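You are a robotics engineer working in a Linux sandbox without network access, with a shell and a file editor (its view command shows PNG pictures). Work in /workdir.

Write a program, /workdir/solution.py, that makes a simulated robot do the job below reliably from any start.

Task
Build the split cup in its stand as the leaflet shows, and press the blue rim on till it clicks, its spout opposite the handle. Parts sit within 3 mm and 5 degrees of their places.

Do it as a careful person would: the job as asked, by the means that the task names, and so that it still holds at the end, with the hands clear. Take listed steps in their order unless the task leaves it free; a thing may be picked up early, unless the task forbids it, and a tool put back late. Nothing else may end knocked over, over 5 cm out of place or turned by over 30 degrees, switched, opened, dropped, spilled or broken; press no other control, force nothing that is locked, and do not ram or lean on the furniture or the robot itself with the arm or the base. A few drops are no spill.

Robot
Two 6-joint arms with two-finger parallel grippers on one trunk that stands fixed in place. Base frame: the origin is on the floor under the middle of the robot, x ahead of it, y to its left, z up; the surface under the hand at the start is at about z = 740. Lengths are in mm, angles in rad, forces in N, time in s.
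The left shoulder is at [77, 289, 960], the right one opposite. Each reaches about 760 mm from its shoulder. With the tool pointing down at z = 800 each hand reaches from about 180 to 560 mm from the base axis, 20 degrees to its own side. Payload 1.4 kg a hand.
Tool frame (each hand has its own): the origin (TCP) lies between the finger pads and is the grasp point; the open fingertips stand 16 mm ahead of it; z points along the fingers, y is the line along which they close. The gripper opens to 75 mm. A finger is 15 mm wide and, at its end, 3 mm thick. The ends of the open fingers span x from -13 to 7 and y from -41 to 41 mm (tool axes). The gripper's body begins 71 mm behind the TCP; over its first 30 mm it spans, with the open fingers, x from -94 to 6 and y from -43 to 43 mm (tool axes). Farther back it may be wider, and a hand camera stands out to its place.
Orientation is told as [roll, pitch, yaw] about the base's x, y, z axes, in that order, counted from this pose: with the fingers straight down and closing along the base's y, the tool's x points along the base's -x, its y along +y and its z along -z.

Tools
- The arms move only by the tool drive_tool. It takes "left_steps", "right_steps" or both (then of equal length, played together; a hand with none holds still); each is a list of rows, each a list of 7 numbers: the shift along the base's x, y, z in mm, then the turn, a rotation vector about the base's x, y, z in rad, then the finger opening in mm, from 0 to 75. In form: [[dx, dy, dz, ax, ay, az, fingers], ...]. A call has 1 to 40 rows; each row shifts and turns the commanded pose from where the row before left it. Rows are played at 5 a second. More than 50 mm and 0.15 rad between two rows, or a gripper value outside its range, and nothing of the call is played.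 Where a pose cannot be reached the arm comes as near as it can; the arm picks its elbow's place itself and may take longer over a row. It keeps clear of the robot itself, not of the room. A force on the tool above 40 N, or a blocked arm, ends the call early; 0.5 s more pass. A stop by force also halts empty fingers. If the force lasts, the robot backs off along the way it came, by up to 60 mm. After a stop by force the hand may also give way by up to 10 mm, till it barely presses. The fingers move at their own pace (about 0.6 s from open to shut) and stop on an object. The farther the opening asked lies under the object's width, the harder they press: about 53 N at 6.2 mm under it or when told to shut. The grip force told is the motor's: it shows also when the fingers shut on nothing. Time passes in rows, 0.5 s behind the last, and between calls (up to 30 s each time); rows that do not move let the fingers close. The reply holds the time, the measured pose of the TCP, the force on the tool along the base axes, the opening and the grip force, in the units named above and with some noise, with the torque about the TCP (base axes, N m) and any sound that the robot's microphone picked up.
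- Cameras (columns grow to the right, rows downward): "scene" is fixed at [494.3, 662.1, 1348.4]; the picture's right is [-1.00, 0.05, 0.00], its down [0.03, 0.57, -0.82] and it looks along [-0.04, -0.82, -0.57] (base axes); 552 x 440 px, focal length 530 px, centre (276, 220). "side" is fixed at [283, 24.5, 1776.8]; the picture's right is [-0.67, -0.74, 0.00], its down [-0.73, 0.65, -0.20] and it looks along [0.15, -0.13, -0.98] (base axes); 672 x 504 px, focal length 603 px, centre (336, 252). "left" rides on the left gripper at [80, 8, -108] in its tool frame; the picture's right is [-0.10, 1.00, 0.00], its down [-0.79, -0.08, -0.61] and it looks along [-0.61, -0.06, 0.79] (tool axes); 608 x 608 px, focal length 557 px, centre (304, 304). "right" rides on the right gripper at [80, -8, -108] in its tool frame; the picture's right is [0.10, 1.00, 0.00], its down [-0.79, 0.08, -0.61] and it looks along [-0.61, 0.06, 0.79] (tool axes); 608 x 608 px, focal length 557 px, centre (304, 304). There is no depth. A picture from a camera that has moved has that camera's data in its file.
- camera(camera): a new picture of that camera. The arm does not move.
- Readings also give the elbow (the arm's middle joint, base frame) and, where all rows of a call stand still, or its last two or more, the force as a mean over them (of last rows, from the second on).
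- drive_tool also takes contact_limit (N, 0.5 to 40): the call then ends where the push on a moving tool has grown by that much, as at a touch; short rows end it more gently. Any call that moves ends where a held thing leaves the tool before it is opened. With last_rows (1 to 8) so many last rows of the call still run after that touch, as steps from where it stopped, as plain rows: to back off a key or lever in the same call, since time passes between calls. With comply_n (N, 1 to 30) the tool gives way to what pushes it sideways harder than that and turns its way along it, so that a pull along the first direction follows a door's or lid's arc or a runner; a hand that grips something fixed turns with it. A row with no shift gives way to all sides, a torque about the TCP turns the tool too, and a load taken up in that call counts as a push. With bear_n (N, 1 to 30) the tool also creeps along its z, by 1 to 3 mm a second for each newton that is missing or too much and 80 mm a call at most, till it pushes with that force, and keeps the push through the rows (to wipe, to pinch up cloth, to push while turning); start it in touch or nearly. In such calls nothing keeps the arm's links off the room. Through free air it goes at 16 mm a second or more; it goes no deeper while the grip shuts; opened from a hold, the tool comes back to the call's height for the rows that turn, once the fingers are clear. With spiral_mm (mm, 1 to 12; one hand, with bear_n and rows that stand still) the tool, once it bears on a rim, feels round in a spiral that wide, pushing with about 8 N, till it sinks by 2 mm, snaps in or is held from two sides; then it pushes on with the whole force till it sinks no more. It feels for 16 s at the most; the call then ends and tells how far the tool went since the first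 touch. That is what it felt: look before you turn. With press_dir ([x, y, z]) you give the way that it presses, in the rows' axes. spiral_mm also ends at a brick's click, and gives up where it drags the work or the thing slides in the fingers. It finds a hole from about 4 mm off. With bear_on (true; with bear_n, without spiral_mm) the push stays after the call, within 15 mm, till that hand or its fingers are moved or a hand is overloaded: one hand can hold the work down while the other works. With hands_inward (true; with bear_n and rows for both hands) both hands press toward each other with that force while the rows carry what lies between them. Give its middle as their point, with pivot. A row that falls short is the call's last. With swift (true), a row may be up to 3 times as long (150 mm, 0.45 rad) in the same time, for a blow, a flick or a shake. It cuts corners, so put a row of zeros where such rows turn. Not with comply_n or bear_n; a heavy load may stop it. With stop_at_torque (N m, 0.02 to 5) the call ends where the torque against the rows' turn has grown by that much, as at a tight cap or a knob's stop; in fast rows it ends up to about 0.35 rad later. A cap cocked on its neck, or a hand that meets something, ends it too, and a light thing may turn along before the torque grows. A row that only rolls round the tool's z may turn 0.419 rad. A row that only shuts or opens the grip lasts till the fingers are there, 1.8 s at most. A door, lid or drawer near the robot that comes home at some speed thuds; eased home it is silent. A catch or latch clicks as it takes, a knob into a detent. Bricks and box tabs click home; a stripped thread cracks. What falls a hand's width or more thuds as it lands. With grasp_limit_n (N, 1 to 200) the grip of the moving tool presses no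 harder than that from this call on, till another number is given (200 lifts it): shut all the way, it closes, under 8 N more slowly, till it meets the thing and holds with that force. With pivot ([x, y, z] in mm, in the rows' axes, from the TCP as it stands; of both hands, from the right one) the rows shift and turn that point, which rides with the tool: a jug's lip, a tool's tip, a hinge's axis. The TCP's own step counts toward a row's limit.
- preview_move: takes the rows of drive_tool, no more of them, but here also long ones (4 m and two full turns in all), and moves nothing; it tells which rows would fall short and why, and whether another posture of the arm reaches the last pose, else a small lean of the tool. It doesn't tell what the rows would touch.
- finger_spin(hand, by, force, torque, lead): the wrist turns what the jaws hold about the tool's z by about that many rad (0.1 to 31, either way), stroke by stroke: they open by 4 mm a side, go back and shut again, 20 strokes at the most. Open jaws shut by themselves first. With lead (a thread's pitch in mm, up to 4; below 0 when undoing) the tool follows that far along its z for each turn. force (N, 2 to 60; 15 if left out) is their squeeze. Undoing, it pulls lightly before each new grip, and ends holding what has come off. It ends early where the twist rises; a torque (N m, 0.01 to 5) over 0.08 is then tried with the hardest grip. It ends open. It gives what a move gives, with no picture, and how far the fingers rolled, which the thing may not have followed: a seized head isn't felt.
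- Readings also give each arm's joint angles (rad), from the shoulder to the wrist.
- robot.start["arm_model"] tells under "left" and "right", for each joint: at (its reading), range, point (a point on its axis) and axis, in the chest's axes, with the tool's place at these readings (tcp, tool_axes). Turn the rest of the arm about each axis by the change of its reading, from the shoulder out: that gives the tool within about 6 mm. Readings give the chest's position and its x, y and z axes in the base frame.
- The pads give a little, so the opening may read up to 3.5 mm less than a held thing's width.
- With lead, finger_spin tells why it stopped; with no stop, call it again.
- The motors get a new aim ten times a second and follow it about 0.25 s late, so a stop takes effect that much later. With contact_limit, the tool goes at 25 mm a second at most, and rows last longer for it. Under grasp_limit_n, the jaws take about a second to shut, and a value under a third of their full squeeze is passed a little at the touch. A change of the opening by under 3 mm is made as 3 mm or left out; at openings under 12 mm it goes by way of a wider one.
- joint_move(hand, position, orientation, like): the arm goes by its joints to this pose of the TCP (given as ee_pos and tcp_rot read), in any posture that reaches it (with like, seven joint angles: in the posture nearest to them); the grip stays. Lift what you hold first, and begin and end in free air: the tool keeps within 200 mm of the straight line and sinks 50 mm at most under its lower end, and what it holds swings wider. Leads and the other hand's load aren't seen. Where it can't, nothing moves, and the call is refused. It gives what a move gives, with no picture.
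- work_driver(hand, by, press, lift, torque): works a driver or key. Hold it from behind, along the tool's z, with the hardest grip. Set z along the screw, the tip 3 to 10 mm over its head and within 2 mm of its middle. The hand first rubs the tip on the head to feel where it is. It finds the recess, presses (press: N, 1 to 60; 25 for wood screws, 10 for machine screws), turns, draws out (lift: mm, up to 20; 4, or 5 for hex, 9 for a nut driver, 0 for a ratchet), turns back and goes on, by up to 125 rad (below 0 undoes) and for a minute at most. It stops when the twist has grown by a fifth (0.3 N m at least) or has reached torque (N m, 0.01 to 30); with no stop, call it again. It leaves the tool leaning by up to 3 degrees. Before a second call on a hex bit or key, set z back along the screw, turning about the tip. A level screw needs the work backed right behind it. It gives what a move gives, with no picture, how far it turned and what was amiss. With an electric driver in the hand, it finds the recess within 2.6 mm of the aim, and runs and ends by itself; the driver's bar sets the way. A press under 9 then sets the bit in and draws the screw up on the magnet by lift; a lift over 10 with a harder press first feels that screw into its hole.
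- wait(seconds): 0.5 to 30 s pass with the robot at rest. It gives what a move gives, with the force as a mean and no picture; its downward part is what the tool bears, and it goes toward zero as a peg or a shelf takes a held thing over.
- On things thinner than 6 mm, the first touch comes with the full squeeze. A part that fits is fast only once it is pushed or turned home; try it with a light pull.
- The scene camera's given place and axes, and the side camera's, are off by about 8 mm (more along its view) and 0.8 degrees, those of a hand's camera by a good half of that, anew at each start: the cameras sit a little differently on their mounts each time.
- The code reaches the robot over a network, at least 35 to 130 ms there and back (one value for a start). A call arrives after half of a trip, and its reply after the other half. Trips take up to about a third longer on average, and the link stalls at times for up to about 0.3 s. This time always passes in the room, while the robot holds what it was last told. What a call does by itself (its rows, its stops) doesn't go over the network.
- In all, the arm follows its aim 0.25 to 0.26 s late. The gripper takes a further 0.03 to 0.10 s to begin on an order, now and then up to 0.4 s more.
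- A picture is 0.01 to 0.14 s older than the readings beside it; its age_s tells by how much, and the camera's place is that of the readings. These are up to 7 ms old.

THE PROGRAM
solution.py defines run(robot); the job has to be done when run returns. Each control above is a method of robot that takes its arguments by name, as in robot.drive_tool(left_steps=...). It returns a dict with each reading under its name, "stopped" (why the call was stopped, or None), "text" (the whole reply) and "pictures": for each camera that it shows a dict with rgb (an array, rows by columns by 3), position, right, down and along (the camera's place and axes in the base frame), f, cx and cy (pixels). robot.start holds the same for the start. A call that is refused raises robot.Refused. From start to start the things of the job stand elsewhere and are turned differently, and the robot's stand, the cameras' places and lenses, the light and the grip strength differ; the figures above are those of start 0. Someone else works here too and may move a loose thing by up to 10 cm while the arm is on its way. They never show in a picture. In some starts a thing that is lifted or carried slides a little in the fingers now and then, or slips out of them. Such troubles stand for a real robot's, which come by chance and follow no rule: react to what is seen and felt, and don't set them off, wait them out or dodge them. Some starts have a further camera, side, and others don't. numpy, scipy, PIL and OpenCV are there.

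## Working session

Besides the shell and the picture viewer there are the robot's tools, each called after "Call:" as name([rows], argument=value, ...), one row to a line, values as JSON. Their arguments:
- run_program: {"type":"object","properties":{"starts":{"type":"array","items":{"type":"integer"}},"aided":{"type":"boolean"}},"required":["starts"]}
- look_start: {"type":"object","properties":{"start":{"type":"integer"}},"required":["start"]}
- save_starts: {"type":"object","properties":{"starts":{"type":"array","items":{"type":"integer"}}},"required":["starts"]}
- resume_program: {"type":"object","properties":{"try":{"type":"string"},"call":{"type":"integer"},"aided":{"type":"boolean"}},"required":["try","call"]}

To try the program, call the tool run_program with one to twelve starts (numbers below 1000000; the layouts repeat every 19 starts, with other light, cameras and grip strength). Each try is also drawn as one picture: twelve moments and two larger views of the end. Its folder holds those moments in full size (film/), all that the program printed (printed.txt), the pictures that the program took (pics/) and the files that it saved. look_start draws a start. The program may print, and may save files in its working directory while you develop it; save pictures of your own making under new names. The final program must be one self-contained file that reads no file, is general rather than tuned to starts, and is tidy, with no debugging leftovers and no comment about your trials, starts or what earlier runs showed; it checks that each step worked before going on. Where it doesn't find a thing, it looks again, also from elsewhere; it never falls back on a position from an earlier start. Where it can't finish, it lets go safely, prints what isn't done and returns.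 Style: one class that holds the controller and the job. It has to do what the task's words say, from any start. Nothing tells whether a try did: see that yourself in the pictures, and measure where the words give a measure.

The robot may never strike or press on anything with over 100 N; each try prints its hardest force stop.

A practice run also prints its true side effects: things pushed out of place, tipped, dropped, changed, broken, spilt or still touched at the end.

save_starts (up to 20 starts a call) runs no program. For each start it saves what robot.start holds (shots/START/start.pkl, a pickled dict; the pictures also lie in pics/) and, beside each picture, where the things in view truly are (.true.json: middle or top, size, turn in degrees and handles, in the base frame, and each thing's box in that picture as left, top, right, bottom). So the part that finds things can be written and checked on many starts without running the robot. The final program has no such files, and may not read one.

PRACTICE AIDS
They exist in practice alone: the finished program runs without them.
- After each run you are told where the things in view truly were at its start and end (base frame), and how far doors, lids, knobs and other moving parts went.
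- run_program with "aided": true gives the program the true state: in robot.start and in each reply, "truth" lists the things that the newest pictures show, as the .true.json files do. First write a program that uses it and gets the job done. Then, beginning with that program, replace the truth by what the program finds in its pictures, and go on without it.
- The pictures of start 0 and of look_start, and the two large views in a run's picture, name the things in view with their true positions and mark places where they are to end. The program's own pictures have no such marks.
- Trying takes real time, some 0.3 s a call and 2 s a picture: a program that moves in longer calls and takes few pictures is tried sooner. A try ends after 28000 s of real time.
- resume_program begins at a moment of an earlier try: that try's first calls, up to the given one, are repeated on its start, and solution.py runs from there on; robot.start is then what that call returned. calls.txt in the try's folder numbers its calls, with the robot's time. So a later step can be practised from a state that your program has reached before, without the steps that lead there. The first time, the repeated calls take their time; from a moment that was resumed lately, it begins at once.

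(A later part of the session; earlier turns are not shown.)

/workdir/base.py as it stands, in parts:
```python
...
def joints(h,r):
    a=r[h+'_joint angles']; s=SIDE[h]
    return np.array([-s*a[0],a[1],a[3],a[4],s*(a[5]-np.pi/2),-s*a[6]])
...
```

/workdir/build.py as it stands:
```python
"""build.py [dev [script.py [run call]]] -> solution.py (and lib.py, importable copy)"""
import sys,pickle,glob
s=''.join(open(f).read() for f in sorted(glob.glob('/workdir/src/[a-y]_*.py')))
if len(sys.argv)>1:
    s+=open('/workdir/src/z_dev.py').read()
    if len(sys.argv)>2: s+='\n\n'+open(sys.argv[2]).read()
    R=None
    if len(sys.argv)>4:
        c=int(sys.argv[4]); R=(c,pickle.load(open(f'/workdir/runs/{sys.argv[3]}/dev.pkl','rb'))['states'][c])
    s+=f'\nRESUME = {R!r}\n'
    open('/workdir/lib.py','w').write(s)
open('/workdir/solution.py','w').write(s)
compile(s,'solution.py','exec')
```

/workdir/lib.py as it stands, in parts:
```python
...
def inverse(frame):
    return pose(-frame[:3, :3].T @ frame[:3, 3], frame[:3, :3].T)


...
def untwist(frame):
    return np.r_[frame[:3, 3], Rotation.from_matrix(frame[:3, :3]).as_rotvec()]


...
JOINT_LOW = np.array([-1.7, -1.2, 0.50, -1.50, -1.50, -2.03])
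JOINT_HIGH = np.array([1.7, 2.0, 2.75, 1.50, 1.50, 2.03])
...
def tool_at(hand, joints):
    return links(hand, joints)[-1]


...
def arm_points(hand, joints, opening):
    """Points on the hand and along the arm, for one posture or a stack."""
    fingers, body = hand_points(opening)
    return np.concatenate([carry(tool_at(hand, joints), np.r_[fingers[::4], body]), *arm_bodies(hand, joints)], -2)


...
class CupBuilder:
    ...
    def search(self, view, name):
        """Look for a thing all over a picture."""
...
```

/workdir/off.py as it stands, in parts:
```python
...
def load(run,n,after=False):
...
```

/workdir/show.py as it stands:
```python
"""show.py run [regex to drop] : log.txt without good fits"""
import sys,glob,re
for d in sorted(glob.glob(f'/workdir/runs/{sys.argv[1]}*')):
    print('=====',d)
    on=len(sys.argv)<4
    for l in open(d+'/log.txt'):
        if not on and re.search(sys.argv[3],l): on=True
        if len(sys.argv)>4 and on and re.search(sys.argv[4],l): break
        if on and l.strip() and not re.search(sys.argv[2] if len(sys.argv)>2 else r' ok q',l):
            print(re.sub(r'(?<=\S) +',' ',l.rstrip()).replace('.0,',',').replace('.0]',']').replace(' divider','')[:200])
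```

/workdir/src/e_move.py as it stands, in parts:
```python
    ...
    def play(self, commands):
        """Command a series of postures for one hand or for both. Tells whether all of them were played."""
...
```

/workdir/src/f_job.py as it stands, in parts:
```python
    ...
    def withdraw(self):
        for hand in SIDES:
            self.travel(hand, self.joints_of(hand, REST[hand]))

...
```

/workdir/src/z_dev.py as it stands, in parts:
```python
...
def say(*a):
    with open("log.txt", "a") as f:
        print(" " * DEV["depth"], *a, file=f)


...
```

Call:
run_program(starts=[0,2,3,6], aided=true)

```text
start 0: the program ran to its end; ended at 560 s after 320 calls; force stops 0; side effects: none; picture: runs/014_start0/film.png
truly, at the start (base frame, mm): split cup middle [525.0, 148.0, 791.0], turned 0.0 degrees; wide divider middle [470.0, -305.0, 801.0], turned -90.0 degrees; medium divider middle [470.0, -185.0, 801.0], turned -90.0 degrees; medium divider middle [470.0, -345.0, 801.0], turned -90.0 degrees; narrow divider middle [470.0, -267.0, 801.0], turned -90.0 degrees; narrow divider middle [470.0, -227.0, 801.0], turned -90.0 degrees; cup handle middle [554.0, 231.0, 772.0], turned -113.0 degrees; spout rim middle [630.0, -241.0, 765.0], turned 0.0 degrees; cup stand middle [505.0, -35.0, 763.0], turned -90.0 degrees; split cup board middle [555.0, -35.0, 777.0], turned -90.0 degrees
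truly, at the end (base frame, mm): split cup middle [498.0, -36.0, 809.0], turned -90.0 degrees; wide divider middle [505.0, -36.0, 823.0], turned -90.0 degrees; medium divider middle [506.0, -14.0, 823.0], turned -90.0 degrees; medium divider middle [505.0, -58.0, 823.0], turned -90.0 degrees; narrow divider middle [507.0, 8.0, 823.0], turned -90.0 degrees; narrow divider middle [506.0, -80.0, 823.0], turned -90.0 degrees; cup handle middle [313.0, -126.0, 763.0], turned -59.0 degrees; spout rim middle [630.0, -241.0, 765.0], turned 0.0 degrees
Stopped: the handle cannot be taken as it lies. Not in place: handle, rim.
done ['cup', 'wide divider', 'first medium divider', 'second medium divider', 'first narrow divider', 'second narrow divider'] calls 320 pics 129 cpu 134 t 560.4

start 2: the program ran to its end; ended at 497 s after 353 calls; force stops 0; side effects: none; picture: runs/014_start2/film.png
truly, at the start (base frame, mm): split cup middle [602.0, 211.0, 791.0], turned -110.0 degrees; wide divider middle [470.0, -255.0, 801.0], turned -90.0 degrees; medium divider middle [470.0, -135.0, 801.0], turned -90.0 degrees; medium divider middle [470.0, -295.0, 801.0], turned -90.0 degrees; narrow divider middle [470.0, -217.0, 801.0], turned -90.0 degrees; narrow divider middle [470.0, -177.0, 801.0], turned -90.0 degrees; cup handle middle [334.0, 157.0, 748.0], turned 145.0 degrees; spout rim middle [630.0, -191.0, 765.0], turned 0.0 degrees; cup stand middle [505.0, 15.0, 763.0], turned -90.0 degrees; split cup board middle [555.0, 15.0, 777.0], turned -90.0 degrees
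truly, at the end (base frame, mm): split cup middle [498.0, 14.0, 809.0], turned -90.0 degrees; wide divider middle [505.0, 14.0, 823.0], turned -90.0 degrees; medium divider middle [505.0, -8.0, 823.0], turned -90.0 degrees; medium divider middle [504.0, 35.0, 823.0], turned -90.0 degrees; narrow divider middle [507.0, -30.0, 823.0], turned -90.0 degrees; narrow divider middle [506.0, 58.0, 823.0], turned -90.0 degrees; cup handle middle [421.0, 13.0, 812.0], turned -90.0 degrees; spout rim middle [519.0, 15.0, 860.0], turned -87.0 degrees
done ['cup', 'wide divider', 'first medium divider', 'second medium divider', 'first narrow divider', 'second narrow divider', 'handle', 'rim'] calls 353 pics 131 cpu 66 t 497.4

start 3: the program ran to its end; ended at 586 s after 357 calls; force stops 0; side effects: none; picture: runs/014_start3/film.png
truly, at the start (base frame, mm): split cup middle [522.0, 82.0, 791.0], turned 94.0 degrees; wide divider middle [470.0, -405.0, 801.0], turned -90.0 degrees; medium divider middle [470.0, -285.0, 801.0], turned -90.0 degrees; medium divider middle [470.0, -445.0, 801.0], turned -90.0 degrees; narrow divider middle [470.0, -367.0, 801.0], turned -90.0 degrees; narrow divider middle [470.0, -327.0, 801.0], turned -90.0 degrees; cup handle middle [487.0, 233.0, 772.0], turned -176.0 degrees; spout rim middle [630.0, -341.0, 765.0], turned 0.0 degrees; cup stand middle [505.0, -135.0, 763.0], turned -90.0 degrees; split cup board middle [555.0, -135.0, 777.0], turned -90.0 degrees
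truly, at the end (base frame, mm): split cup middle [497.0, -136.0, 809.0], turned -90.0 degrees; wide divider middle [504.0, -136.0, 823.0], turned -90.0 degrees; medium divider middle [504.0, -158.0, 823.0], turned -90.0 degrees; medium divider middle [506.0, -114.0, 823.0], turned -90.0 degrees; narrow divider middle [505.0, -92.0, 823.0], turned -90.0 degrees; narrow divider middle [505.0, -180.0, 823.0], turned -90.0 degrees; cup handle middle [330.0, 15.0, 763.0], turned -29.0 degrees; spout rim middle [630.0, -341.0, 765.0], turned 0.0 degrees; cup stand middle [505.0, -135.0, 763.0], turned -90.0 degrees; split cup board middle [555.0, -135.0, 777.0], turned -90.0 degrees
Stopped: the handle cannot be taken as it lies. Not in place: handle, rim.
done ['cup', 'wide divider', 'first medium divider', 'second medium divider', 'first narrow divider', 'second narrow divider'] calls 357 pics 121 cpu 95 t 586.1

start 6: the program ran to its end; ended at 594 s after 410 calls; force stops 0; side effects: none; picture: runs/014_start6/film.png
truly, at the start (base frame, mm): split cup middle [575.0, 198.0, 791.0], turned 0.0 degrees; wide divider middle [520.0, -255.0, 801.0], turned -90.0 degrees; medium divider middle [520.0, -135.0, 801.0], turned -90.0 degrees; medium divider middle [520.0, -295.0, 801.0], turned -90.0 degrees; narrow divider middle [520.0, -216.0, 801.0], turned -90.0 degrees; narrow divider middle [520.0, -176.0, 801.0], turned -90.0 degrees; cup handle middle [484.0, 331.0, 757.0], turned -25.0 degrees; spout rim middle [680.0, -191.0, 765.0], turned 0.0 degrees; cup stand middle [555.0, 15.0, 763.0], turned -90.0 degrees; split cup board middle [605.0, 15.0, 777.0], turned -90.0 degrees
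truly, at the end (base frame, mm): split cup middle [548.0, 16.0, 809.0], turned -90.0 degrees; wide divider middle [556.0, 17.0, 823.0], turned -90.0 degrees; medium divider middle [556.0, 38.0, 823.0], turned -90.0 degrees; medium divider middle [557.0, -6.0, 823.0], turned -90.0 degrees; narrow divider middle [556.0, 60.0, 823.0], turned -90.0 degrees; narrow divider middle [555.0, -27.0, 823.0], turned -90.0 degrees; cup handle middle [472.0, 16.0, 812.0], turned -90.0 degrees; spout rim middle [321.0, -144.0, 756.0], turned -91.0 degrees
Stopped: the rim could not be put in its place. Not in place: rim.
done ['cup', 'wide divider', 'first medium divider', 'second medium divider', 'first narrow divider', 'second narrow divider', 'handle'] calls 410 pics 145 cpu 97 t 593.8
```

```bash
cd /workdir; D=' ok q|reach c|confirm|straight|set_fing|let_go|holds True|> take|> insert|< place|insert None|take True|put_down'; python show.py 014 "$D" | cut -c1-170 | grep -v "inspect True\|plan right grip[0-9] "
```

```text
===== /workdir/runs/014_start0
 > survey c0 t0
  > find c27 t83 handle
  < find None [569.2 223.2 771.3] true [554, 231, 772] -113.0 90 err [15.2 -7.8 -0.7]
 < survey [-5.2 1.9 2.1 19.7 19. 4.7] [ 9.9 -2.5 -0.2 23.3 -29.3 -15.3]
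 > place c39 t117 cup
  < plan left grip67 dir [ 16. 47. -87.] spot None
   o22 left cup BAD q0.17 e-77 s2 [-0.3 -1.1 2.3 -0.2 -4.4 -4.9]
  < take False [520.1 147.7 790. ] true [464, 173, 791] 0.0 0 err [ 56.1 -25.3 -1. ]
  < plan right grip26 dir [ 0. 64. -77.] spot None
 > place c77 t179 wide
 > place c111 t220 first medium
 > place c146 t260 second medium
 > place c177 t303 first narrow
 > place c206 t337 second narrow
 > place c248 t389 handle
  < plan left grip105 dir [ 23. -10. -97.] spot [[0.5, 0, -0.9, 327.3], [-0.9, 0, -0.5, -115.6], [0, 1, 0, 758.9]]
  > find c284 t450 handle
    < travel FAILED ('right', array([-0.7, 0.6, 2.2, 1.3, 1. , 0.5]))
    < watch FAILED ('right', array([ 307.2, -123. , 759.1]), (-0.5, -0.4, 1), 290)
    < travel FAILED ('right', array([-0.7, 0.6, 2.2, 1.3, 1. , 0.5]))
    < watch FAILED ('right', array([ 307.2, -123. , 759.1]), (-0.6, 0.5, 1), 290)
    < travel FAILED ('right', array([-0.7, 0.6, 2.2, 1.3, 1. , 0.5]))
    < watch FAILED ('right', array([ 307.2, -123. , 759.1]), (-1, 0, 0.8), 290)
   < travel FAILED ('right', array([ 1.3, -0.7, 2.1, 1.3, -0.2, 1.8]))
   < watch FAILED ('right', array([ 328. , -113.9, 740. ]), array([-0.3, 0. , 1. ]), 400)
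   < travel FAILED ('right', array([-0.7, 0.4, 2.3, 1.1, 1.1, 1. ]))
   < watch FAILED ('right', array([ 350, -100, 740]), array([-0.3, 0. , 1. ]), 400)
   < travel FAILED ('right', array([-0.5, 0. , 1.9, 1.4, 0.5, 0.7]))
   < watch FAILED ('right', array([ 350, -300, 740]), array([-0.3, 0. , 1. ]), 400)
   < travel FAILED ('right', array([-0.1, 0.5, 1.4, 1.1, 0.8, 1.6]))
   < watch FAILED ('right', array([ 520, -100, 740]), array([-0.3, 0. , 1. ]), 400)
   < travel FAILED ('left', array([-0.4, 0.2, 1.6, 1.4, -0.3, -1. ]))
   < watch FAILED ('left', array([350, 100, 740]), array([-0.3, 0. , 1. ]), 400)
  < find None [458.4 382.7 759.7] true [313, -126, 763] -59.0 90 err [145.4 508.7 -3.3]
===== /workdir/runs/014_start2
 > survey c0 t0
  o2 side wide BAD q0.32 e-0 s0 [ -1.7 -0.2 -0.5 -0.2 -11.2 -1.9]
 < survey [ 9.4 5.1 -3.8 22.4 -30.5 -26.2] [ 17.9 -6.3 11.9 10.9 -68.1 -49.6]
 > place c23 t74 cup
  < plan left grip5 dir [ 60. -22. -77.] spot None
   < watch FAILED ('right', array([500.7, 9.2, 778.1]), array([-0.8, -0.5, 0.6]), 240)
 > place c64 t117 wide
 > place c110 t176 first medium
 > place c141 t212 second medium
 > place c173 t258 first narrow
 > place c204 t296 second narrow
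 > place c238 t343 handle
  < plan left grip18 dir [-17. -30. -94.] spot None
 > place c285 t404 rim
  < plan right grip54 dir [ -1. 64. -77.] spot None
   < watch FAILED ('left', array([500.4, 12.3, 848.1]), array([-0.5, 0.7, 0.7]), 240)
  > press_home c322 t450 rim
   < bear 5 [[-1.2, -0.6, 7.6], [-0.8, -0.2, 7.6]]
   !! 346 None ['heard: snap']
   < bear 9 [[-6.4, -1.6, 11], [6.1, -1.1, 15.7]]
   < bear 0 [[3.5, 0, 2.4], [4.7, -1.9, 1.6]]
  < press_home None [514.2 12.5 857.3] true [519, 15, 860] -87.0 0 err [-4.8 -2.5 -2.7]
===== /workdir/runs/014_start3
 > survey c0 t0
 < survey [ -8. -1.7 3. -12.2 -2. 17. ] [ -3.6 -1.2 -1.5 20.1 -20.8 9.3]
 > place c23 t74 cup
  < plan left grip10 dir [ 34. 2. -94.] spot [[1, 0, 0, 284.1], [0, 1, 0, 29.4], [0, 0, 1, 739.4]]
   !! 54 stopped in row 4 (right hand): the held thing left the tool; the commanded pose is now the measured one ['stopped in row 4 (right hand): the held thing left the 
   < holds False w0.0 off None
  < take False [279.2 17.7 829.1] true [282, 29, 782] 16.0 0 err [ -2.8 -11.3 47.1]
 > place c91 t189 wide
 > place c126 t239 first medium
 > place c162 t280 second medium
 > place c198 t329 first narrow
 > place c235 t372 second narrow
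 > place c279 t428 handle
  < plan left grip90 dir [ -0. 0. -100.] spot [[-0.9, -0, 0.5, 331.3], [0.5, -0, 0.9, 20.2], [0, 1, 0, 762.5]]
  < plan right grip98 dir [ 13. 22. -97.] spot [[-0.9, -0, 0.5, 331.2], [0.5, -0, 0.9, 20.5], [0, 1, 0, 761.9]]
   o111 right handle BAD q0.26 e-8 s3 [ 0.6 -1.8 -0.3 2.9 19.1 6.8]
  < take False [330.8 25.6 761.9] true [334, 27, 763] -29.0 90 err [-3.2 -1.4 -1.1]
  < plan right grip47 dir [ 60. -36. -71.] spot [[0, -0.9, -0.5, 330.3], [0, 0.5, -0.9, -59.5], [1, 0, 0, 746]]
   o113 right handle BAD q0.40 e5 s5 [ 2.6 -2.2 -2. 3.1 6.5 -2.6]
   o114 right handle BAD q0.36 e2 s6 [ 3.6 -2.3 -1.3 0.2 6. -2.5]
   o115 right handle BAD q0.31 e-3 s11 [ 5.6 -2.5 -0.7 -0.8 2. 3.2]
  < take False [331.8 23.9 761.6] true [330, 15, 763] -29.0 90 err [ 1.8 8.9 -1.4]
  > find c351 t558 handle
  < find None [ 486.9 -218.6 769.7] true [330, 15, 763] -29.0 90 err [ 156.9 -233.6 6.7]
===== /workdir/runs/014_start6
 > survey c0 t0
 < survey [15.3 4.5 0.6 54.8 -4.9 3.7] [ 29.5 -8.7 9.1 3.3 -45.4 -1.2]
 > place c23 t71 cup
  < plan left grip67 dir [ 16. 47. -87.] spot None
 > place c52 t111 wide
 > place c88 t159 first medium
 > place c124 t200 second medium
  < plan right grip10 dir [ 76. 1. -65.] spot None
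 > place c156 t243 first narrow
 > place c192 t283 second narrow
  < plan right grip11 dir [ 82. 3. -58.] spot None
  < inspect False off [-3.2 1.9 0.6 5.8 31.8 18.8] true [557, 60, 823] -90.0 0 err [-8.9 10.6 -3.5]
  < plan left grip8 dir [ 64. 5. -76.] spot None
 > place c261 t378 handle
  < plan left grip17 dir [ 20. 46. -87.] spot None
   o104 left handle BAD q0.20 e-22 s13 [-0.2 3.4 -0.3 -0.2 0.8 -3.6]
 > place c318 t438 rim
  < plan right grip11 dir [ 32. 38. -87.] spot [[-0, 1, 0, 304], [-1, -0, 0, -141.6], [0, 0, 1, 736.5]]
  < plan left grip39 dir [ 48. -12. -87.] spot None
  < take False [ 313.4 -141.1 751.8] true [321, -144, 756] -91.0 0 err [-7.6 2.9 -4.2]
  < plan left grip39 dir [ 48. -12. -87.] spot None
   < travel FAILED ('left', array([-1.1, 0.6, 1.7, 0.4, 0.4, -0.8]))
  < take False [ 312.4 -138.9 751.7] true [321, -144, 756] -91.0 0 err [-8.6 5.1 -4.3]
  < plan left grip39 dir [ 48. -12. -87.] spot None
  < take False [ 313.3 -139.6 751.7] true [321, -144, 756] -91.0 0 err [-7.7 4.4 -4.3]
  < plan left grip39 dir [ 48. -12. -87.] spot None
  < take False [ 313.3 -140.3 751.5] true [321, -144, 756] -91.0 0 err [-7.7 3.7 -4.5]
  < plan left grip39 dir [ 48. -12. -87.] spot None
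   < travel FAILED ('left', array([-1.1, 0.6, 1.7, 0.4, 0.4, -0.8]))
  < take False [ 313.1 -140.2 751.5] true [321, -144, 756] -91.0 0 err [-7.9 3.8 -4.5]
  < plan left grip39 dir [ 48. -12. -87.] spot None
  < take False [ 313.2 -140.4 751.4] true [321, -144, 756] -91.0 0 err [-7.8 3.6 -4.6]
  < plan left grip39 dir [ 48. -12. -87.] spot None
   < travel FAILED ('left', array([-1.1, 0.6, 1.7, 0.4, 0.4, -0.8]))
  < take False [ 313.1 -140.4 751.3] true [321, -144, 756] -91.0 0 err [-7.9 3.6 -4.7]
  < plan left grip39 dir [ 48. -12. -87.] spot None
  < take False [ 313.3 -140.6 751.3] true [321, -144, 756] -91.0 0 err [-7.7 3.4 -4.7]
  < plan left grip39 dir [ 48. -12. -87.] spot None
   < travel FAILED ('left', array([-1.1, 0.6, 1.7, 0.4, 0.4, -0.8]))
  < take False [ 313.1 -140.4 751.2] true [321, -144, 756] -91.0 0 err [-7.9 3.6 -4.8]
  < plan left grip39 dir [ 48. -12. -87.] spot None
  < take False [ 313.3 -140.1 751.2] true [321, -144, 756] -91.0 0 err [-7.7 3.9 -4.8]
  < plan left grip39 dir [ 48. -12. -87.] spot None
  < take False [ 313. -140.3 751.1] true [321, -144, 756] -91.0 0 err [-8. 3.7 -4.9]
```

```bash
cd /workdir && python show.py 014_start6 'XXX' '> place c318' | head -60 | cut -c1-150; python show.py 014_start6 'reach c' '> place c192' '> place c261' | cut -c1-150 | sed -n '22,52p'
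```

```text
===== /workdir/runs/014_start6
 > place c318 t438 rim
  < plan right grip11 dir [ 32. 38. -87.] spot [[-0, 1, 0, 304], [-1, -0, 0, -141.6], [0, 0, 1, 736.5]]
  > take c318 t438 rim
   o122 right rim ok q0.54 e44 s8 [ 4.4 -1.9 -2. -4.7 -11.3 1.2]
   < reach c322 [ 0.4 0.6 0.6 -0.1 -0.1 0. ]
   o123 right rim ok q0.48 e40 s7 [-0.4 -2.4 0.4 5.1 -8. 0. ]
   < reach c330 [ 0.3 -1.3 0.4 0.1 -0. 0.1]
   o124 right rim ok q0.54 e59 s5 [ 2. -0.2 -0.3 9.8 -6.5 -0.8]
   < reach c337 [ 0.3 0.2 0.6 0.1 0.3 -0.1]
   < set_fingers right 0 -> 11.1 50.0
   < straight c339 [ 2.3 1.8 12.2] F[1.2, 0.1, -3.4]
   o125 right rim ok q0.57 e68 s0 [ 0.2 0.4 -0.6 3.7 -1.9 9.8]
   < holds True w11.1 off [ 221.8 118.8 -63.3 -33.9 26.2 1574.2] true [673, -196, 796] 0.0 3 err [-2.8 14.4 -4.3]
  < take True [ 670.2 -181.6 791.7] true [673, -196, 796] 0.0 3 err [-2.8 14.4 -4.3]
  > put_down c341 t465 rim
   o126 right rim ok q0.55 e62 s1 [ 0.3 0.4 -0.2 1.3 1.7 4.1]
   < holds True w11.1 off [ 159.8 -245. -47.1 33.3 10.5 -13.2] true [324, -142, 816] -91.0 1 err [-5.9 1.9 -4.3]
   < reach c345 [-0.1 -0.5 -0.1 0.2 0.1 0. ]
   < straight c346 [ 2.5 1.6 -1.4] F[-1.6, 1.1, 5.4]
   > let_go c346 t475
    < set_fingers right 21 -> 21.1 0.0
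    < straight c349 [ 0.1 0.4 -1.7] F[-0.1, 0.6, -4.4]
  < put_down None [ 315.2 -143.3 752.2] true [321, -144, 756] -91.0 0 err [-5.8 0.7 -3.8]
  > confirm c350 t480 rim
   o127 right stand ok q0.58 e18 s2 [ 0.3 -2.5 -3.8 -5.3 -2.4 1.2]
   o127 right board ok q0.62 e39 s0 [ 0.7 -0.6 0.1 -0. -1.6 -2. ]
   o127 right rim ok q0.73 e130 s1 [-1.7 3. -1.4 -0.8 1.3 -9.6]
  < confirm True [ 313.5 -140.5 752. ] true [321, -144, 756] -91.0 0 err [-7.5 3.5 -4. ]
  < plan left grip39 dir [ 48. -12. -87.] spot None
  > take c352 t484 rim
   o128 left rim ok q0.55 e52 s9 [ 3. 0.7 3.4 5.8 -22.1 6.3]
   < reach c356 [ 2.3 -2.4 5.7 0.4 -0.3 -0.3]
  < take False [ 313.4 -141.1 751.8] true [321, -144, 756] -91.0 0 err [-7.6 2.9 -4.2]
  > confirm c357 t498 rim
   o129 right stand ok q0.52 e5 s2 [-0.5 -3.1 -2.6 -3.8 -3.4 4.3]
   o129 right board ok q0.69 e35 s1 [-0.4 0.2 -0.9 1.1 2.4 -5.5]
   o129 right rim ok q0.72 e128 s1 [ 2.7 1.7 -0.7 -3.4 5.8 -8.6]
  < confirm True [ 312.4 -138.9 751.7] true [321, -144, 756] -91.0 0 err [-8.6 5.1 -4.3]
  < plan left grip39 dir [ 48. -12. -87.] spot None
  > take c359 t502 rim
   < travel FAILED ('left', array([-1.1, 0.6, 1.7, 0.4, 0.4, -0.8]))
  < take False [ 312.4 -138.9 751.7] true [321, -144, 756] -91.0 0 err [-8.6 5.1 -4.3]
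  > confirm c361 t509 rim
   o130 right stand ok q0.75 e21 s3 [-3. -3.8 -0.6 -3.9 3.5 2.1]
   o130 right board ok q0.64 e15 s1 [-0.1 -0.1 -0. 0.6 4. -5.3]
   o130 right rim ok q0.71 e122 s1 [ -3.2 2.2 -1.1 -3.3 4.5 -13.8]
  < confirm True [ 312.8 -139. 751.6] true [321, -144, 756] -91.0 0 err [-8.2 5. -4.4]
  < plan left grip39 dir [ 48. -12. -87.] spot None
  > take c363 t513 rim
   o131 left rim ok q0.56 e61 s8 [ 2.4 2.8 2.5 8.7 -15.2 7.5]
   < reach c366 [ 0.7 -0.4 4.9 -0.2 -0.6 0. ]
  < take False [ 313.3 -139.6 751.7] true [321, -144, 756] -91.0 0 err [-7.7 4.4 -4.3]
  > confirm c367 t520 rim
   o132 right stand ok q0.79 e41 s2 [ 2. 0.2 0.7 -1.5 2.2 -2.5]
   o132 right board ok q0.67 e20 s0 [ 0.2 0.2 -0. 1. 1.7 -1.3]
   o132 right rim ok q0.72 e123 s1 [-1.7 2.6 -0.9 -2. 3.1 -9.6]
  < confirm True [ 313.2 -140.3 751.6] true [321, -144, 756] -91.0 0 err [-7.8 3.7 -4.4]
  < plan left grip39 dir [ 48. -12. -87.] spot None
  > take c369 t522 rim
   o84 right second narrow ok q0.83 e42 s0 [-0.1 0.1 0.1 -1.1 2.7 0.5]
   < holds True w1.5 off [ 0.3 0.1 84.2 -0.6 -1.8 2.1] true [555, 60, 908] -90.0 0 err [-8.1 8.9 -5. ]
   < straight c216 [-0.7 0. -2.8] F[-0.4, 0.6, 3.1]
   o85 left stand ok q0.70 e92 s1 [ 0. -0. -0.4 0.1 -4.4 -0.6]
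   o85 left cup ok q0.72 e101 s0 [-0.5 -0.2 0.3 0.8 -0.7 0.5]
   o86 right cup ok q0.54 e19 s0 [-0. 0.2 -0.3 0.6 0.6 0.9]
   o85 left second narrow ok q0.82 e33 s0 [ 0.1 -0.1 -0.3 0.3 0.7 1.8]
   o86 right second narrow ok q0.79 e39 s0 [-0. -0.1 0.2 -1.5 0.5 -0.2]
   < holds True w1.5 off [-0.2 0.7 65.5 0.9 3.7 -4.1] true [555, 60, 889] -90.0 0 err [-7.8 9.2 -4.7]
   < straight c219 [-1.4 -0.2 -3.1] F[1, -0.1, 2.7]
   < straight c220 [-1. 0.1 -1.6] F[0.2, -1.5, 2.9]
   < straight c221 [-1.4 0.1 -2.4] F[0, 0.2, 2.7]
   > let_go c221 t326
    < set_fingers right 13 -> 12.6 0.0
    < straight c224 [-0.6 -0.3 4.5] F[-0.3, -0.6, -4.4]
  < insert None [547.9 69. 821.3] true [557, 60, 823] -90.0 0 err [-9.1 9. -1.7]
  o87 left stand ok q0.70 e84 s1 [ 0.5 0.3 0.1 0.1 -3.3 1.3]
  o87 left cup ok q0.72 e127 s0 [-0.2 0. 0.4 -1.2 0.6 -4.6]
  o87 left second narrow ok q0.81 e19 s0 [-0.2 -0.4 -1.7 -9.4 -7. 2.6]
  o88 right cup ok q0.56 e26 s1 [-0.1 1.1 1. 4.1 -1.3 1.3]
  o88 right second narrow ok q0.77 e20 s5 [-1.6 0.5 -0.4 9.4 39.4 22.8]
  < inspect False off [-3.2 1.9 0.6 5.8 31.8 18.8] true [557, 60, 823] -90.0 0 err [-8.9 10.6 -3.5]
  > confirm c227 t331 second narrow
   o89 left stand ok q0.65 e95 s1 [-0.1 -0.2 1.7 2.6 -3.6 -4. ]
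   o89 left cup ok q0.74 e118 s0 [-0.7 -0.3 0.5 -0.2 3.5 -3.6]
   o89 left rim ok q0.75 e6 s3 [-1.6 -2.9 -0.2 -1.2 -1. -9.5]
   o89 left board ok q0.75 e22 s1 [ 0.3 0.4 -1. 1. 5.5 3.3]
   o89 left second narrow ok q0.74 e17 s1 [ 1.1 0.7 -0.5 2.5 -7.5 -0.9]
  < confirm True [548.7 70.4 819.3] true [557, 60, 823] -90.0 0 err [-8.3 10.4 -3.7]
  < plan left grip8 dir [ 64. 5. -76.] spot None
  > take c229 t335 second narrow
```

```bash
cd /workdir && sed -n '354,358p' runs/014_start6/calls.txt | cut -c1-600; cat > t.py <<'EOF'
import pickle,numpy as np
np.set_printoptions(precision=3,suppress=True,linewidth=200)
d=pickle.load(open('runs/014_start6/dev.pkl','rb'))
for m in d['moves']:
    if 353<=m[-1]<=366: print(m[-1],m[0],len(m[3]),m[3][-1],m[4]-m[3][-1],m[5])
EOF
python t.py; ls runs/014_start6/film
```

```text
354 495.7 s drive_tool
355 495.8 s camera
356 496.7 s drive_tool
357 498.5 s drive_tool
358 501.6 s drive_tool
353 right 18 [-0.456 -0.209  1.847  1.174  0.041 -0.073] [ 0.007  0.009  0.022 -0.01   0.011  0.01 ] [-0.3, 0.4, -4.1]
354 left 22 [-1.09   0.628  1.704  0.387  0.392 -0.765] [ 0.012 -0.023  0.018 -0.013 -0.021  0.018] [-3.2, 8.3, 1.4]
356 left 4 [-1.093  0.69   1.768  0.248  0.386 -0.777] [ 0.015 -0.08  -0.046  0.126 -0.014  0.028] [-0.7, 4.3, 1.2]
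357 left 6 [-1.078  0.483  1.603  0.586  0.372 -0.749] [-0.004  0.043  0.021 -0.022  0.004 -0.005] [1.9, 1.1, -4.4]
358 right 11 [-0.047  0.189  2.15   0.992  0.595  0.342] [-0.004 -0.012 -0.013  0.008 -0.011 -0.005] [-1.0, -1.0, 2.5]
360 right 10 [-0.456 -0.203  1.841  1.174  0.044 -0.071] [0.007 0.012 0.005 0.002 0.014 0.015] [-1.4, 0.5, -3.6]
361 left 6 [-1.067  0.619  1.742  0.351  0.348 -0.752] [-0.016 -0.011 -0.029  0.031  0.026 -0.007] [0.5, -0.5, 2.5]
362 right 12 [-0.297  0.121  2.452  0.77   0.864  0.75 ] [-0.    -0.014 -0.008  0.003 -0.015 -0.001] [-0.7, -1.0, 2.6]
364 left 5 [-1.066  0.56   1.74   0.351  0.346 -0.745] [-0.014  0.047  0.004 -0.004  0.004 -0.014] [3.2, -7.2, -2.2]
366 left 3 [-1.068  0.685  1.768  0.251  0.39  -0.746] [-0.011 -0.078 -0.013  0.079 -0.04  -0.013] [0.5, -3.3, 1.1]
00_0s.png
01_44s.png
02_85s.png
03_105s.png
04_133s.png
05_167s.png
06_208s.png
07_261s.png
08_326s.png
09_386s.png
10_484s.png
11_594s.png
```

View /workdir/runs/014_start6/film.png

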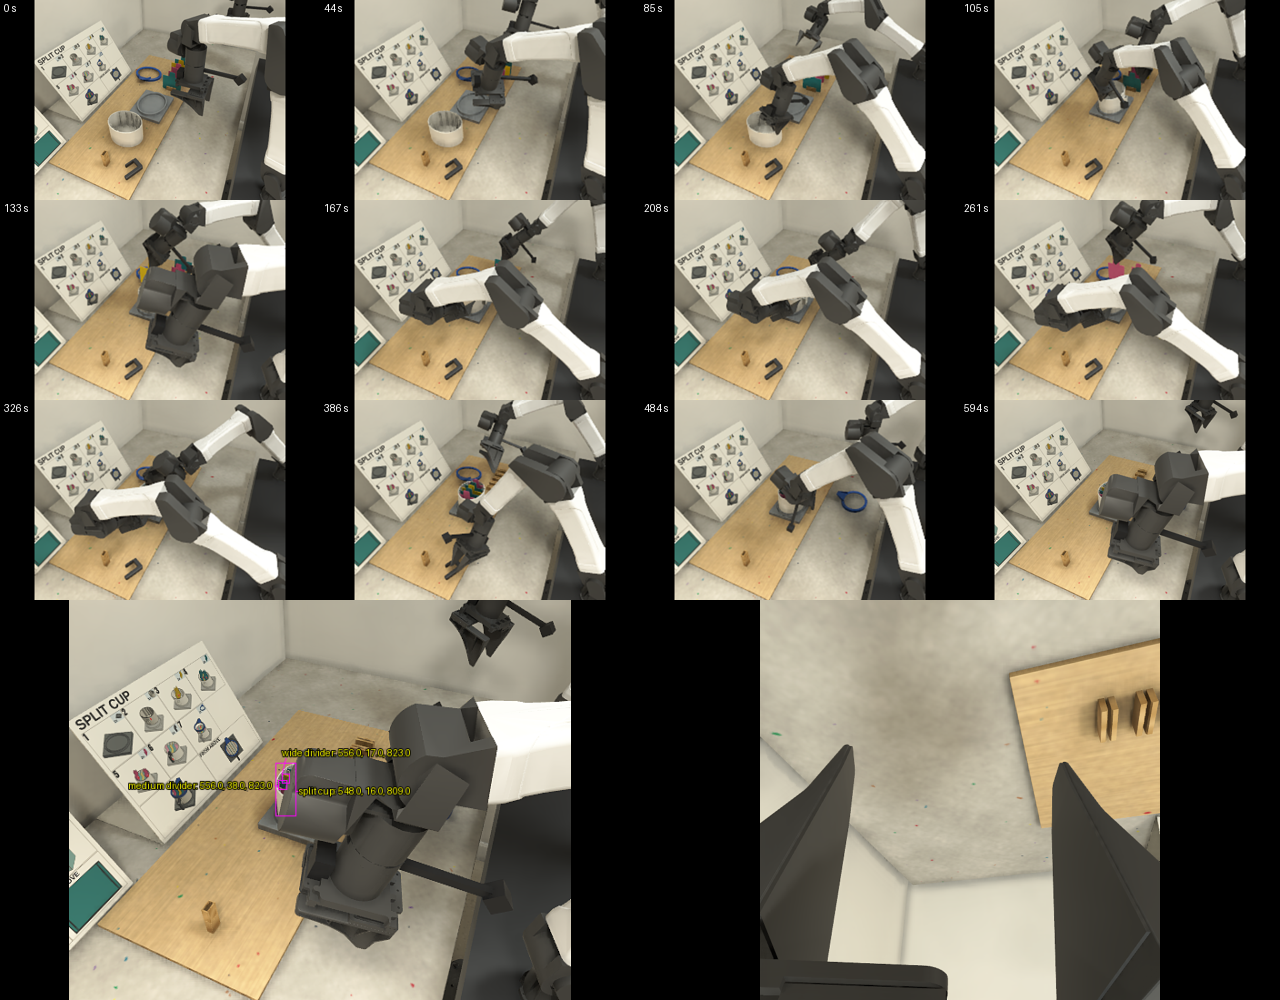

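```bash
cd /workdir && cat > s_prev.py <<'EOF'
def script(b):
    b.withdraw()
    out=[]
    b.play({"right":np.linspace(b.joints["right"],np.array([-1.0,-0.2,1.4,0.8,0,0]),14)[1:]})
    def ask(q):
        a=tool_at("left",b.command["left"]); t=tool_at("left",q)
        T=tool_at("left",np.linspace(b.command["left"],q,5))
        rows=[[*np.r_[y[:3,3]-x[:3,3],untwist(y@inverse(x))[3:]].tolist(),75.] for x,y in zip(T,T[1:])]
        r=b.robot.r.preview_move(left_steps=rows)
        out.append((q,r["text"])); return r
    for j1 in (-0.8,-0.9,-1.0,-1.1,-1.2,-1.35,-1.5):
        for j2,j3 in ((-0.5,2.0),(0,1.9),(0.3,1.8),(0.65,1.7),(1.0,1.1)):
            q=np.array([j1,j2,j3,np.clip(2.7-j2-j3,-1.4,1.4),0.,0.]); r=ask(q)
            say(q[:3].tolist(),r["text"][:260].replace("\n"," | "))
    for j6 in (-1.5,-0.8,0,0.8,1.5):
        q=np.array([-1.093,0.69,1.768,0.248,0.386,j6]); r=ask(q); say(q.tolist(),r["text"][:260].replace("\n"," | "))
    say({k:v for k,v in r.items() if k!="pictures"})
EOF
python build.py dev s_prev.py
```

```text
(no output)
```

Call:
run_program(starts=[6], aided=true)

```text
start 6: the program ran to its end; ended at 13 s after 43 calls; force stops 0; side effects: none; picture: runs/015_start6/film.png
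truly, at the start (base frame, mm): split cup middle [575.0, 198.0, 791.0], turned 0.0 degrees; wide divider middle [520.0, -255.0, 801.0], turned -90.0 degrees; medium divider middle [520.0, -135.0, 801.0], turned -90.0 degrees; medium divider middle [520.0, -295.0, 801.0], turned -90.0 degrees; narrow divider middle [520.0, -216.0, 801.0], turned -90.0 degrees; narrow divider middle [520.0, -176.0, 801.0], turned -90.0 degrees; cup handle middle [484.0, 331.0, 757.0], turned -25.0 degrees; spout rim middle [680.0, -191.0, 765.0], turned 0.0 degrees; cup stand middle [555.0, 15.0, 763.0], turned -90.0 degrees; split cup board middle [605.0, 15.0, 777.0], turned -90.0 degrees
truly, at the end (base frame, mm): split cup middle [575.0, 198.0, 791.0], turned 0.0 degrees; wide divider middle [520.0, -255.0, 801.0], turned -90.0 degrees; medium divider middle [520.0, -135.0, 801.0], turned -90.0 degrees; medium divider middle [520.0, -295.0, 801.0], turned -90.0 degrees; narrow divider middle [520.0, -216.0, 801.0], turned -90.0 degrees; narrow divider middle [520.0, -176.0, 801.0], turned -90.0 degrees; cup handle middle [484.0, 331.0, 757.0], turned -25.0 degrees; spout rim middle [680.0, -191.0, 765.0], turned 0.0 degrees
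done [] calls 3 pics 0 cpu 0 t 10.2
```

```bash
cd /workdir && cut -c1-260 runs/015_start6/log.txt
```

```text
 [-0.8, -0.5, 2.0] every row is in reach
 [-0.8, 0.0, 1.9] every row is in reach
 [-0.8, 0.3, 1.8] every row is in reach
 [-0.8, 0.65, 1.7] every row is in reach
 [-0.8, 1.0, 1.1] every row is in reach
 [-0.9, -0.5, 2.0] every row is in reach
 [-0.9, 0.0, 1.9] every row is in reach
 [-0.9, 0.3, 1.8] every row is in reach
 [-0.9, 0.65, 1.7] every row is in reach
 [-0.9, 1.0, 1.1] every row is in reach
 [-1.0, -0.5, 2.0] every row is in reach
 [-1.0, 0.0, 1.9] every row is in reach
 [-1.0, 0.3, 1.8] every row is in reach
 [-1.0, 0.65, 1.7] every row is in reach
 [-1.0, 1.0, 1.1] every row is in reach
 [-1.1, -0.5, 2.0] every row is in reach
 [-1.1, 0.0, 1.9] every row is in reach
 [-1.1, 0.3, 1.8] every row is in reach
 [-1.1, 0.65, 1.7] every row is in reach
 [-1.1, 1.0, 1.1] every row is in reach
 [-1.2, -0.5, 2.0] every row is in reach
 [-1.2, 0.0, 1.9] every row is in reach
 [-1.2, 0.3, 1.8] every row is in reach
 [-1.2, 0.65, 1.7] left hand would fall short: row 4 (row 4: the arm would meet the robot's body; short by 11.0 mm and 0.017 rad; no clear posture reaches the last pose from here; it does with the tool turned by [-0.087, 0.227, -0.105] rad about the base axes)
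 [-1.2, 1.0, 1.1] every row is in reach
 [-1.35, -0.5, 2.0] every row is in reach
 [-1.35, 0.0, 1.9] every row is in reach
 [-1.35, 0.3, 1.8] every row is in reach
 [-1.35, 0.65, 1.7] left hand would fall short: row 4 (row 4: the arm would meet the robot's body; short by 78.0 mm and 0.157 rad; no clear posture reaches the last pose from here)
 [-1.35, 1.0, 1.1] left hand would fall short: row 4 (row 4: the arm would meet the robot's body; short by 67.0 mm and 0.122 rad; no clear posture reaches the last pose from here)
 [-1.5, -0.5, 2.0] every row is in reach
 [-1.5, 0.0, 1.9] every row is in reach
 [-1.5, 0.3, 1.8] every row is in reach
 [-1.5, 0.65, 1.7] left hand would fall short: row 4 (row 4: the arm would meet the robot's body; short by 140.0 mm and 0.297 rad; no clear posture reaches the last pose from here)
 [-1.5, 1.0, 1.1] left hand would fall short: row 4 (row 4: the arm would meet the robot's body; short by 142.0 mm and 0.244 rad; no clear posture reaches the last pose from here)
 [-1.093, 0.69, 1.768, 0.248, 0.386, -1.5] left hand would fall short: row 4 (row 4: the arm would meet the robot's body; short by 13.0 mm and 0.017 rad; no clear posture reaches the last pose from here; it does with the tool turned by [-0.087, 0.227, -0.105] 
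 [-1.093, 0.69, 1.768, 0.248, 0.386, -0.8] left hand would fall short: row 4 (row 4: the arm would meet the robot's body; short by 16.0 mm and 0.017 rad; no clear posture reaches the last pose from here; it does with the tool turned by [-0.209, 0.035, -0.14] r
 [-1.093, 0.69, 1.768, 0.248, 0.386, 0.0] every row is in reach
 [-1.093, 0.69, 1.768, 0.248, 0.386, 0.8] every row is in reach
 [-1.093, 0.69, 1.768, 0.248, 0.386, 1.5] every row is in reach
 {'stopped': None, 'text': 'every row is in reach', 'every row is in reach': '', 'truth': [{'name': 'split cup', 'centre': [575.0, 198.0, 791.0], 'size': [135.0, 125.0, 85.0], 'yaw': 0.0, 'tilt': 0, 'foot_top_z': [749.0, 834.0]}, {'name': 'wide divider', 'cent
```

```bash
cd /workdir && cat > s_prev.py <<'EOF'
def script(b):
    b.withdraw()
    out=[]; rng=np.random.default_rng(0)
    b.play({"right":np.linspace(b.joints["right"],np.array([-1.3,-0.2,1.4,0.8,0,0]),14)[1:]})
    while len(out)<420:
        q=rng.uniform(JOINT_LOW+.05,JOINT_HIGH-.05)
        P=arm_points("left",q,75); T=tool_at("left",q)
        if not (740<T[2,3]<1150 and T[2,2]<-0.3 and 60<P[:,0].min()<230 and q[0]<1.0): continue
        Ts=tool_at("left",np.linspace(b.command["left"],q,5))
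        rows=[[*np.r_[y[:3,3]-x[:3,3],untwist(y@inverse(x))[3:]].tolist(),75.] for x,y in zip(Ts,Ts[1:])]
        out.append((q,b.robot.r.preview_move(left_steps=rows)["text"]))
    pickle.dump(out,open("prev.pkl","wb"))
EOF
python build.py dev s_prev.py
```

```text
(no output)
```

Call:
run_program(starts=[6], aided=true)

```text
start 6: the program ran to its end; ended at 44 s after 423 calls; force stops 0; side effects: none; picture: runs/016_start6/film.png
truly, at the start (base frame, mm): split cup middle [575.0, 198.0, 791.0], turned 0.0 degrees; wide divider middle [520.0, -255.0, 801.0], turned -90.0 degrees; medium divider middle [520.0, -135.0, 801.0], turned -90.0 degrees; medium divider middle [520.0, -295.0, 801.0], turned -90.0 degrees; narrow divider middle [520.0, -216.0, 801.0], turned -90.0 degrees; narrow divider middle [520.0, -176.0, 801.0], turned -90.0 degrees; cup handle middle [484.0, 331.0, 757.0], turned -25.0 degrees; spout rim middle [680.0, -191.0, 765.0], turned 0.0 degrees; cup stand middle [555.0, 15.0, 763.0], turned -90.0 degrees; split cup board middle [605.0, 15.0, 777.0], turned -90.0 degrees
truly, at the end (base frame, mm): split cup middle [575.0, 198.0, 791.0], turned 0.0 degrees; wide divider middle [520.0, -255.0, 801.0], turned -90.0 degrees; medium divider middle [520.0, -135.0, 801.0], turned -90.0 degrees; medium divider middle [520.0, -295.0, 801.0], turned -90.0 degrees; narrow divider middle [520.0, -216.0, 801.0], turned -90.0 degrees; narrow divider middle [520.0, -176.0, 801.0], turned -90.0 degrees; cup handle middle [484.0, 331.0, 757.0], turned -25.0 degrees; spout rim middle [680.0, -191.0, 765.0], turned 0.0 degrees
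done [] calls 3 pics 0 cpu 5 t 10.2
```

```bash
cd /workdir && cat > t.py <<'EOF'
import pickle,re,collections
from lib import *
o=pickle.load(open('runs/016_start6/prev.pkl','rb'))
print(collections.Counter(re.sub(r'[-\d.,]+','',t.split(';')[0]).split(':')[-1] for q,t in o))
im=np.full((1100,1500,3),255,np.uint8)
def dot(p,c,r):
    cv2.circle(im,(int(500+p[1]*1.2),int(p[0]*1.5)),r,c,-1)
    if p[1]<200: cv2.circle(im,(int((p[2]-700)*2),550+int(p[0]*1.5)),r,c,-1)
ok=np.concatenate([arm_points('left',q,75) for q,t in o if 'short' not in t])
for p in ok:
    if p[0]<330: dot(p,(0,160,0),1)
tree=cKDTree(ok)
for q,t in o:
    if "body" in t:
        P=arm_points('left',q,75); d=tree.query(P)[0]; s=float(re.search(r'short by ([\d.]+)',t).group(1))
        if s<25: dot(P[d.argmax()],(0,0,255),4); print(P[d.argmax()].round(),d.argmax(),len(P),s,q.round(2))
for x in range(0,301,50):
    for y0 in (0,550): cv2.line(im,(0,y0+int(x*1.5)),(1500,y0+int(x*1.5)),(200,200,200)); cv2.putText(im,str(x),(0,y0+int(x*1.5)),0,.4,(0,0,0))
for y in range(-400,800,100): cv2.putText(im,'|'+str(y),(int(500+y*1.2),520),0,.4,(0,0,0))
for z in range(700,1400,100): cv2.putText(im,'|'+str(z),(int((z-700)*2),1080),0,.4,(0,0,0))
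cv2.imwrite('v/m.png',im)
EOF
python t.py
```

```text
Counter({'every row is in reach': 383, " the arm would meet the robot's body": 36, ' the arm would meet the other arm': 1})
[ 136. -102.  779.] 155 161 22.0 [-1.3  1.1  1.5  0.3  1.1  0.8]
[164.  27. 856.] 17 161 15.0 [-0.7  0.7  1.9  1.  -1.1 -0.4]
[128.  79. 857.] 155 161 6.0 [-1.1  0.8  2.1  0.8  0.9  0.1]
[111. 439. 831.] 116 161 23.0 [ 0.5  1.   2.7 -1.3  1.   1. ]
[ 83. 435. 823.] 9 161 22.0 [0.4 0.6 2.7 0.3 1.1 0.9]
[148. 273. 806.] 116 161 12.0 [ 0.3  0.8  2.7 -0.7 -1.1 -0.5]
[ 155.  145. 1026.] 133 161 22.0 [-0.8  0.7  2.5  0.5  0.5  1.2]
[  91.  277. 1032.] 115 161 7.0 [ 0.1  0.3  2.5  1.3 -0.9  0.2]
[101. 298. 818.] 0 161 12.0 [ 0.1  0.3  2.5  1.  -0.3  1.6]
[269. 309. 760.] 31 161 7.0 [-0.   0.9  2.1  1.1  0.7  0.2]
[167. 313. 897.] 2 161 5.0 [-0.8  0.5  2.3  1.3  0.7  0.5]
[113. 367. 820.] 0 161 13.0 [-0.3  0.4  2.6  1.   0.2  1.8]
[156.  22. 757.] 17 161 14.0 [-0.7  0.7  2.6 -0.6 -1.  -1.3]
[163.  34. 775.] 15 161 18.0 [-1.   0.6  1.9  0.9 -0.1 -1.6]
[ 81. 224. 858.] 0 161 11.0 [-0.9  0.7  2.1  1.4  0.  -0.1]
```

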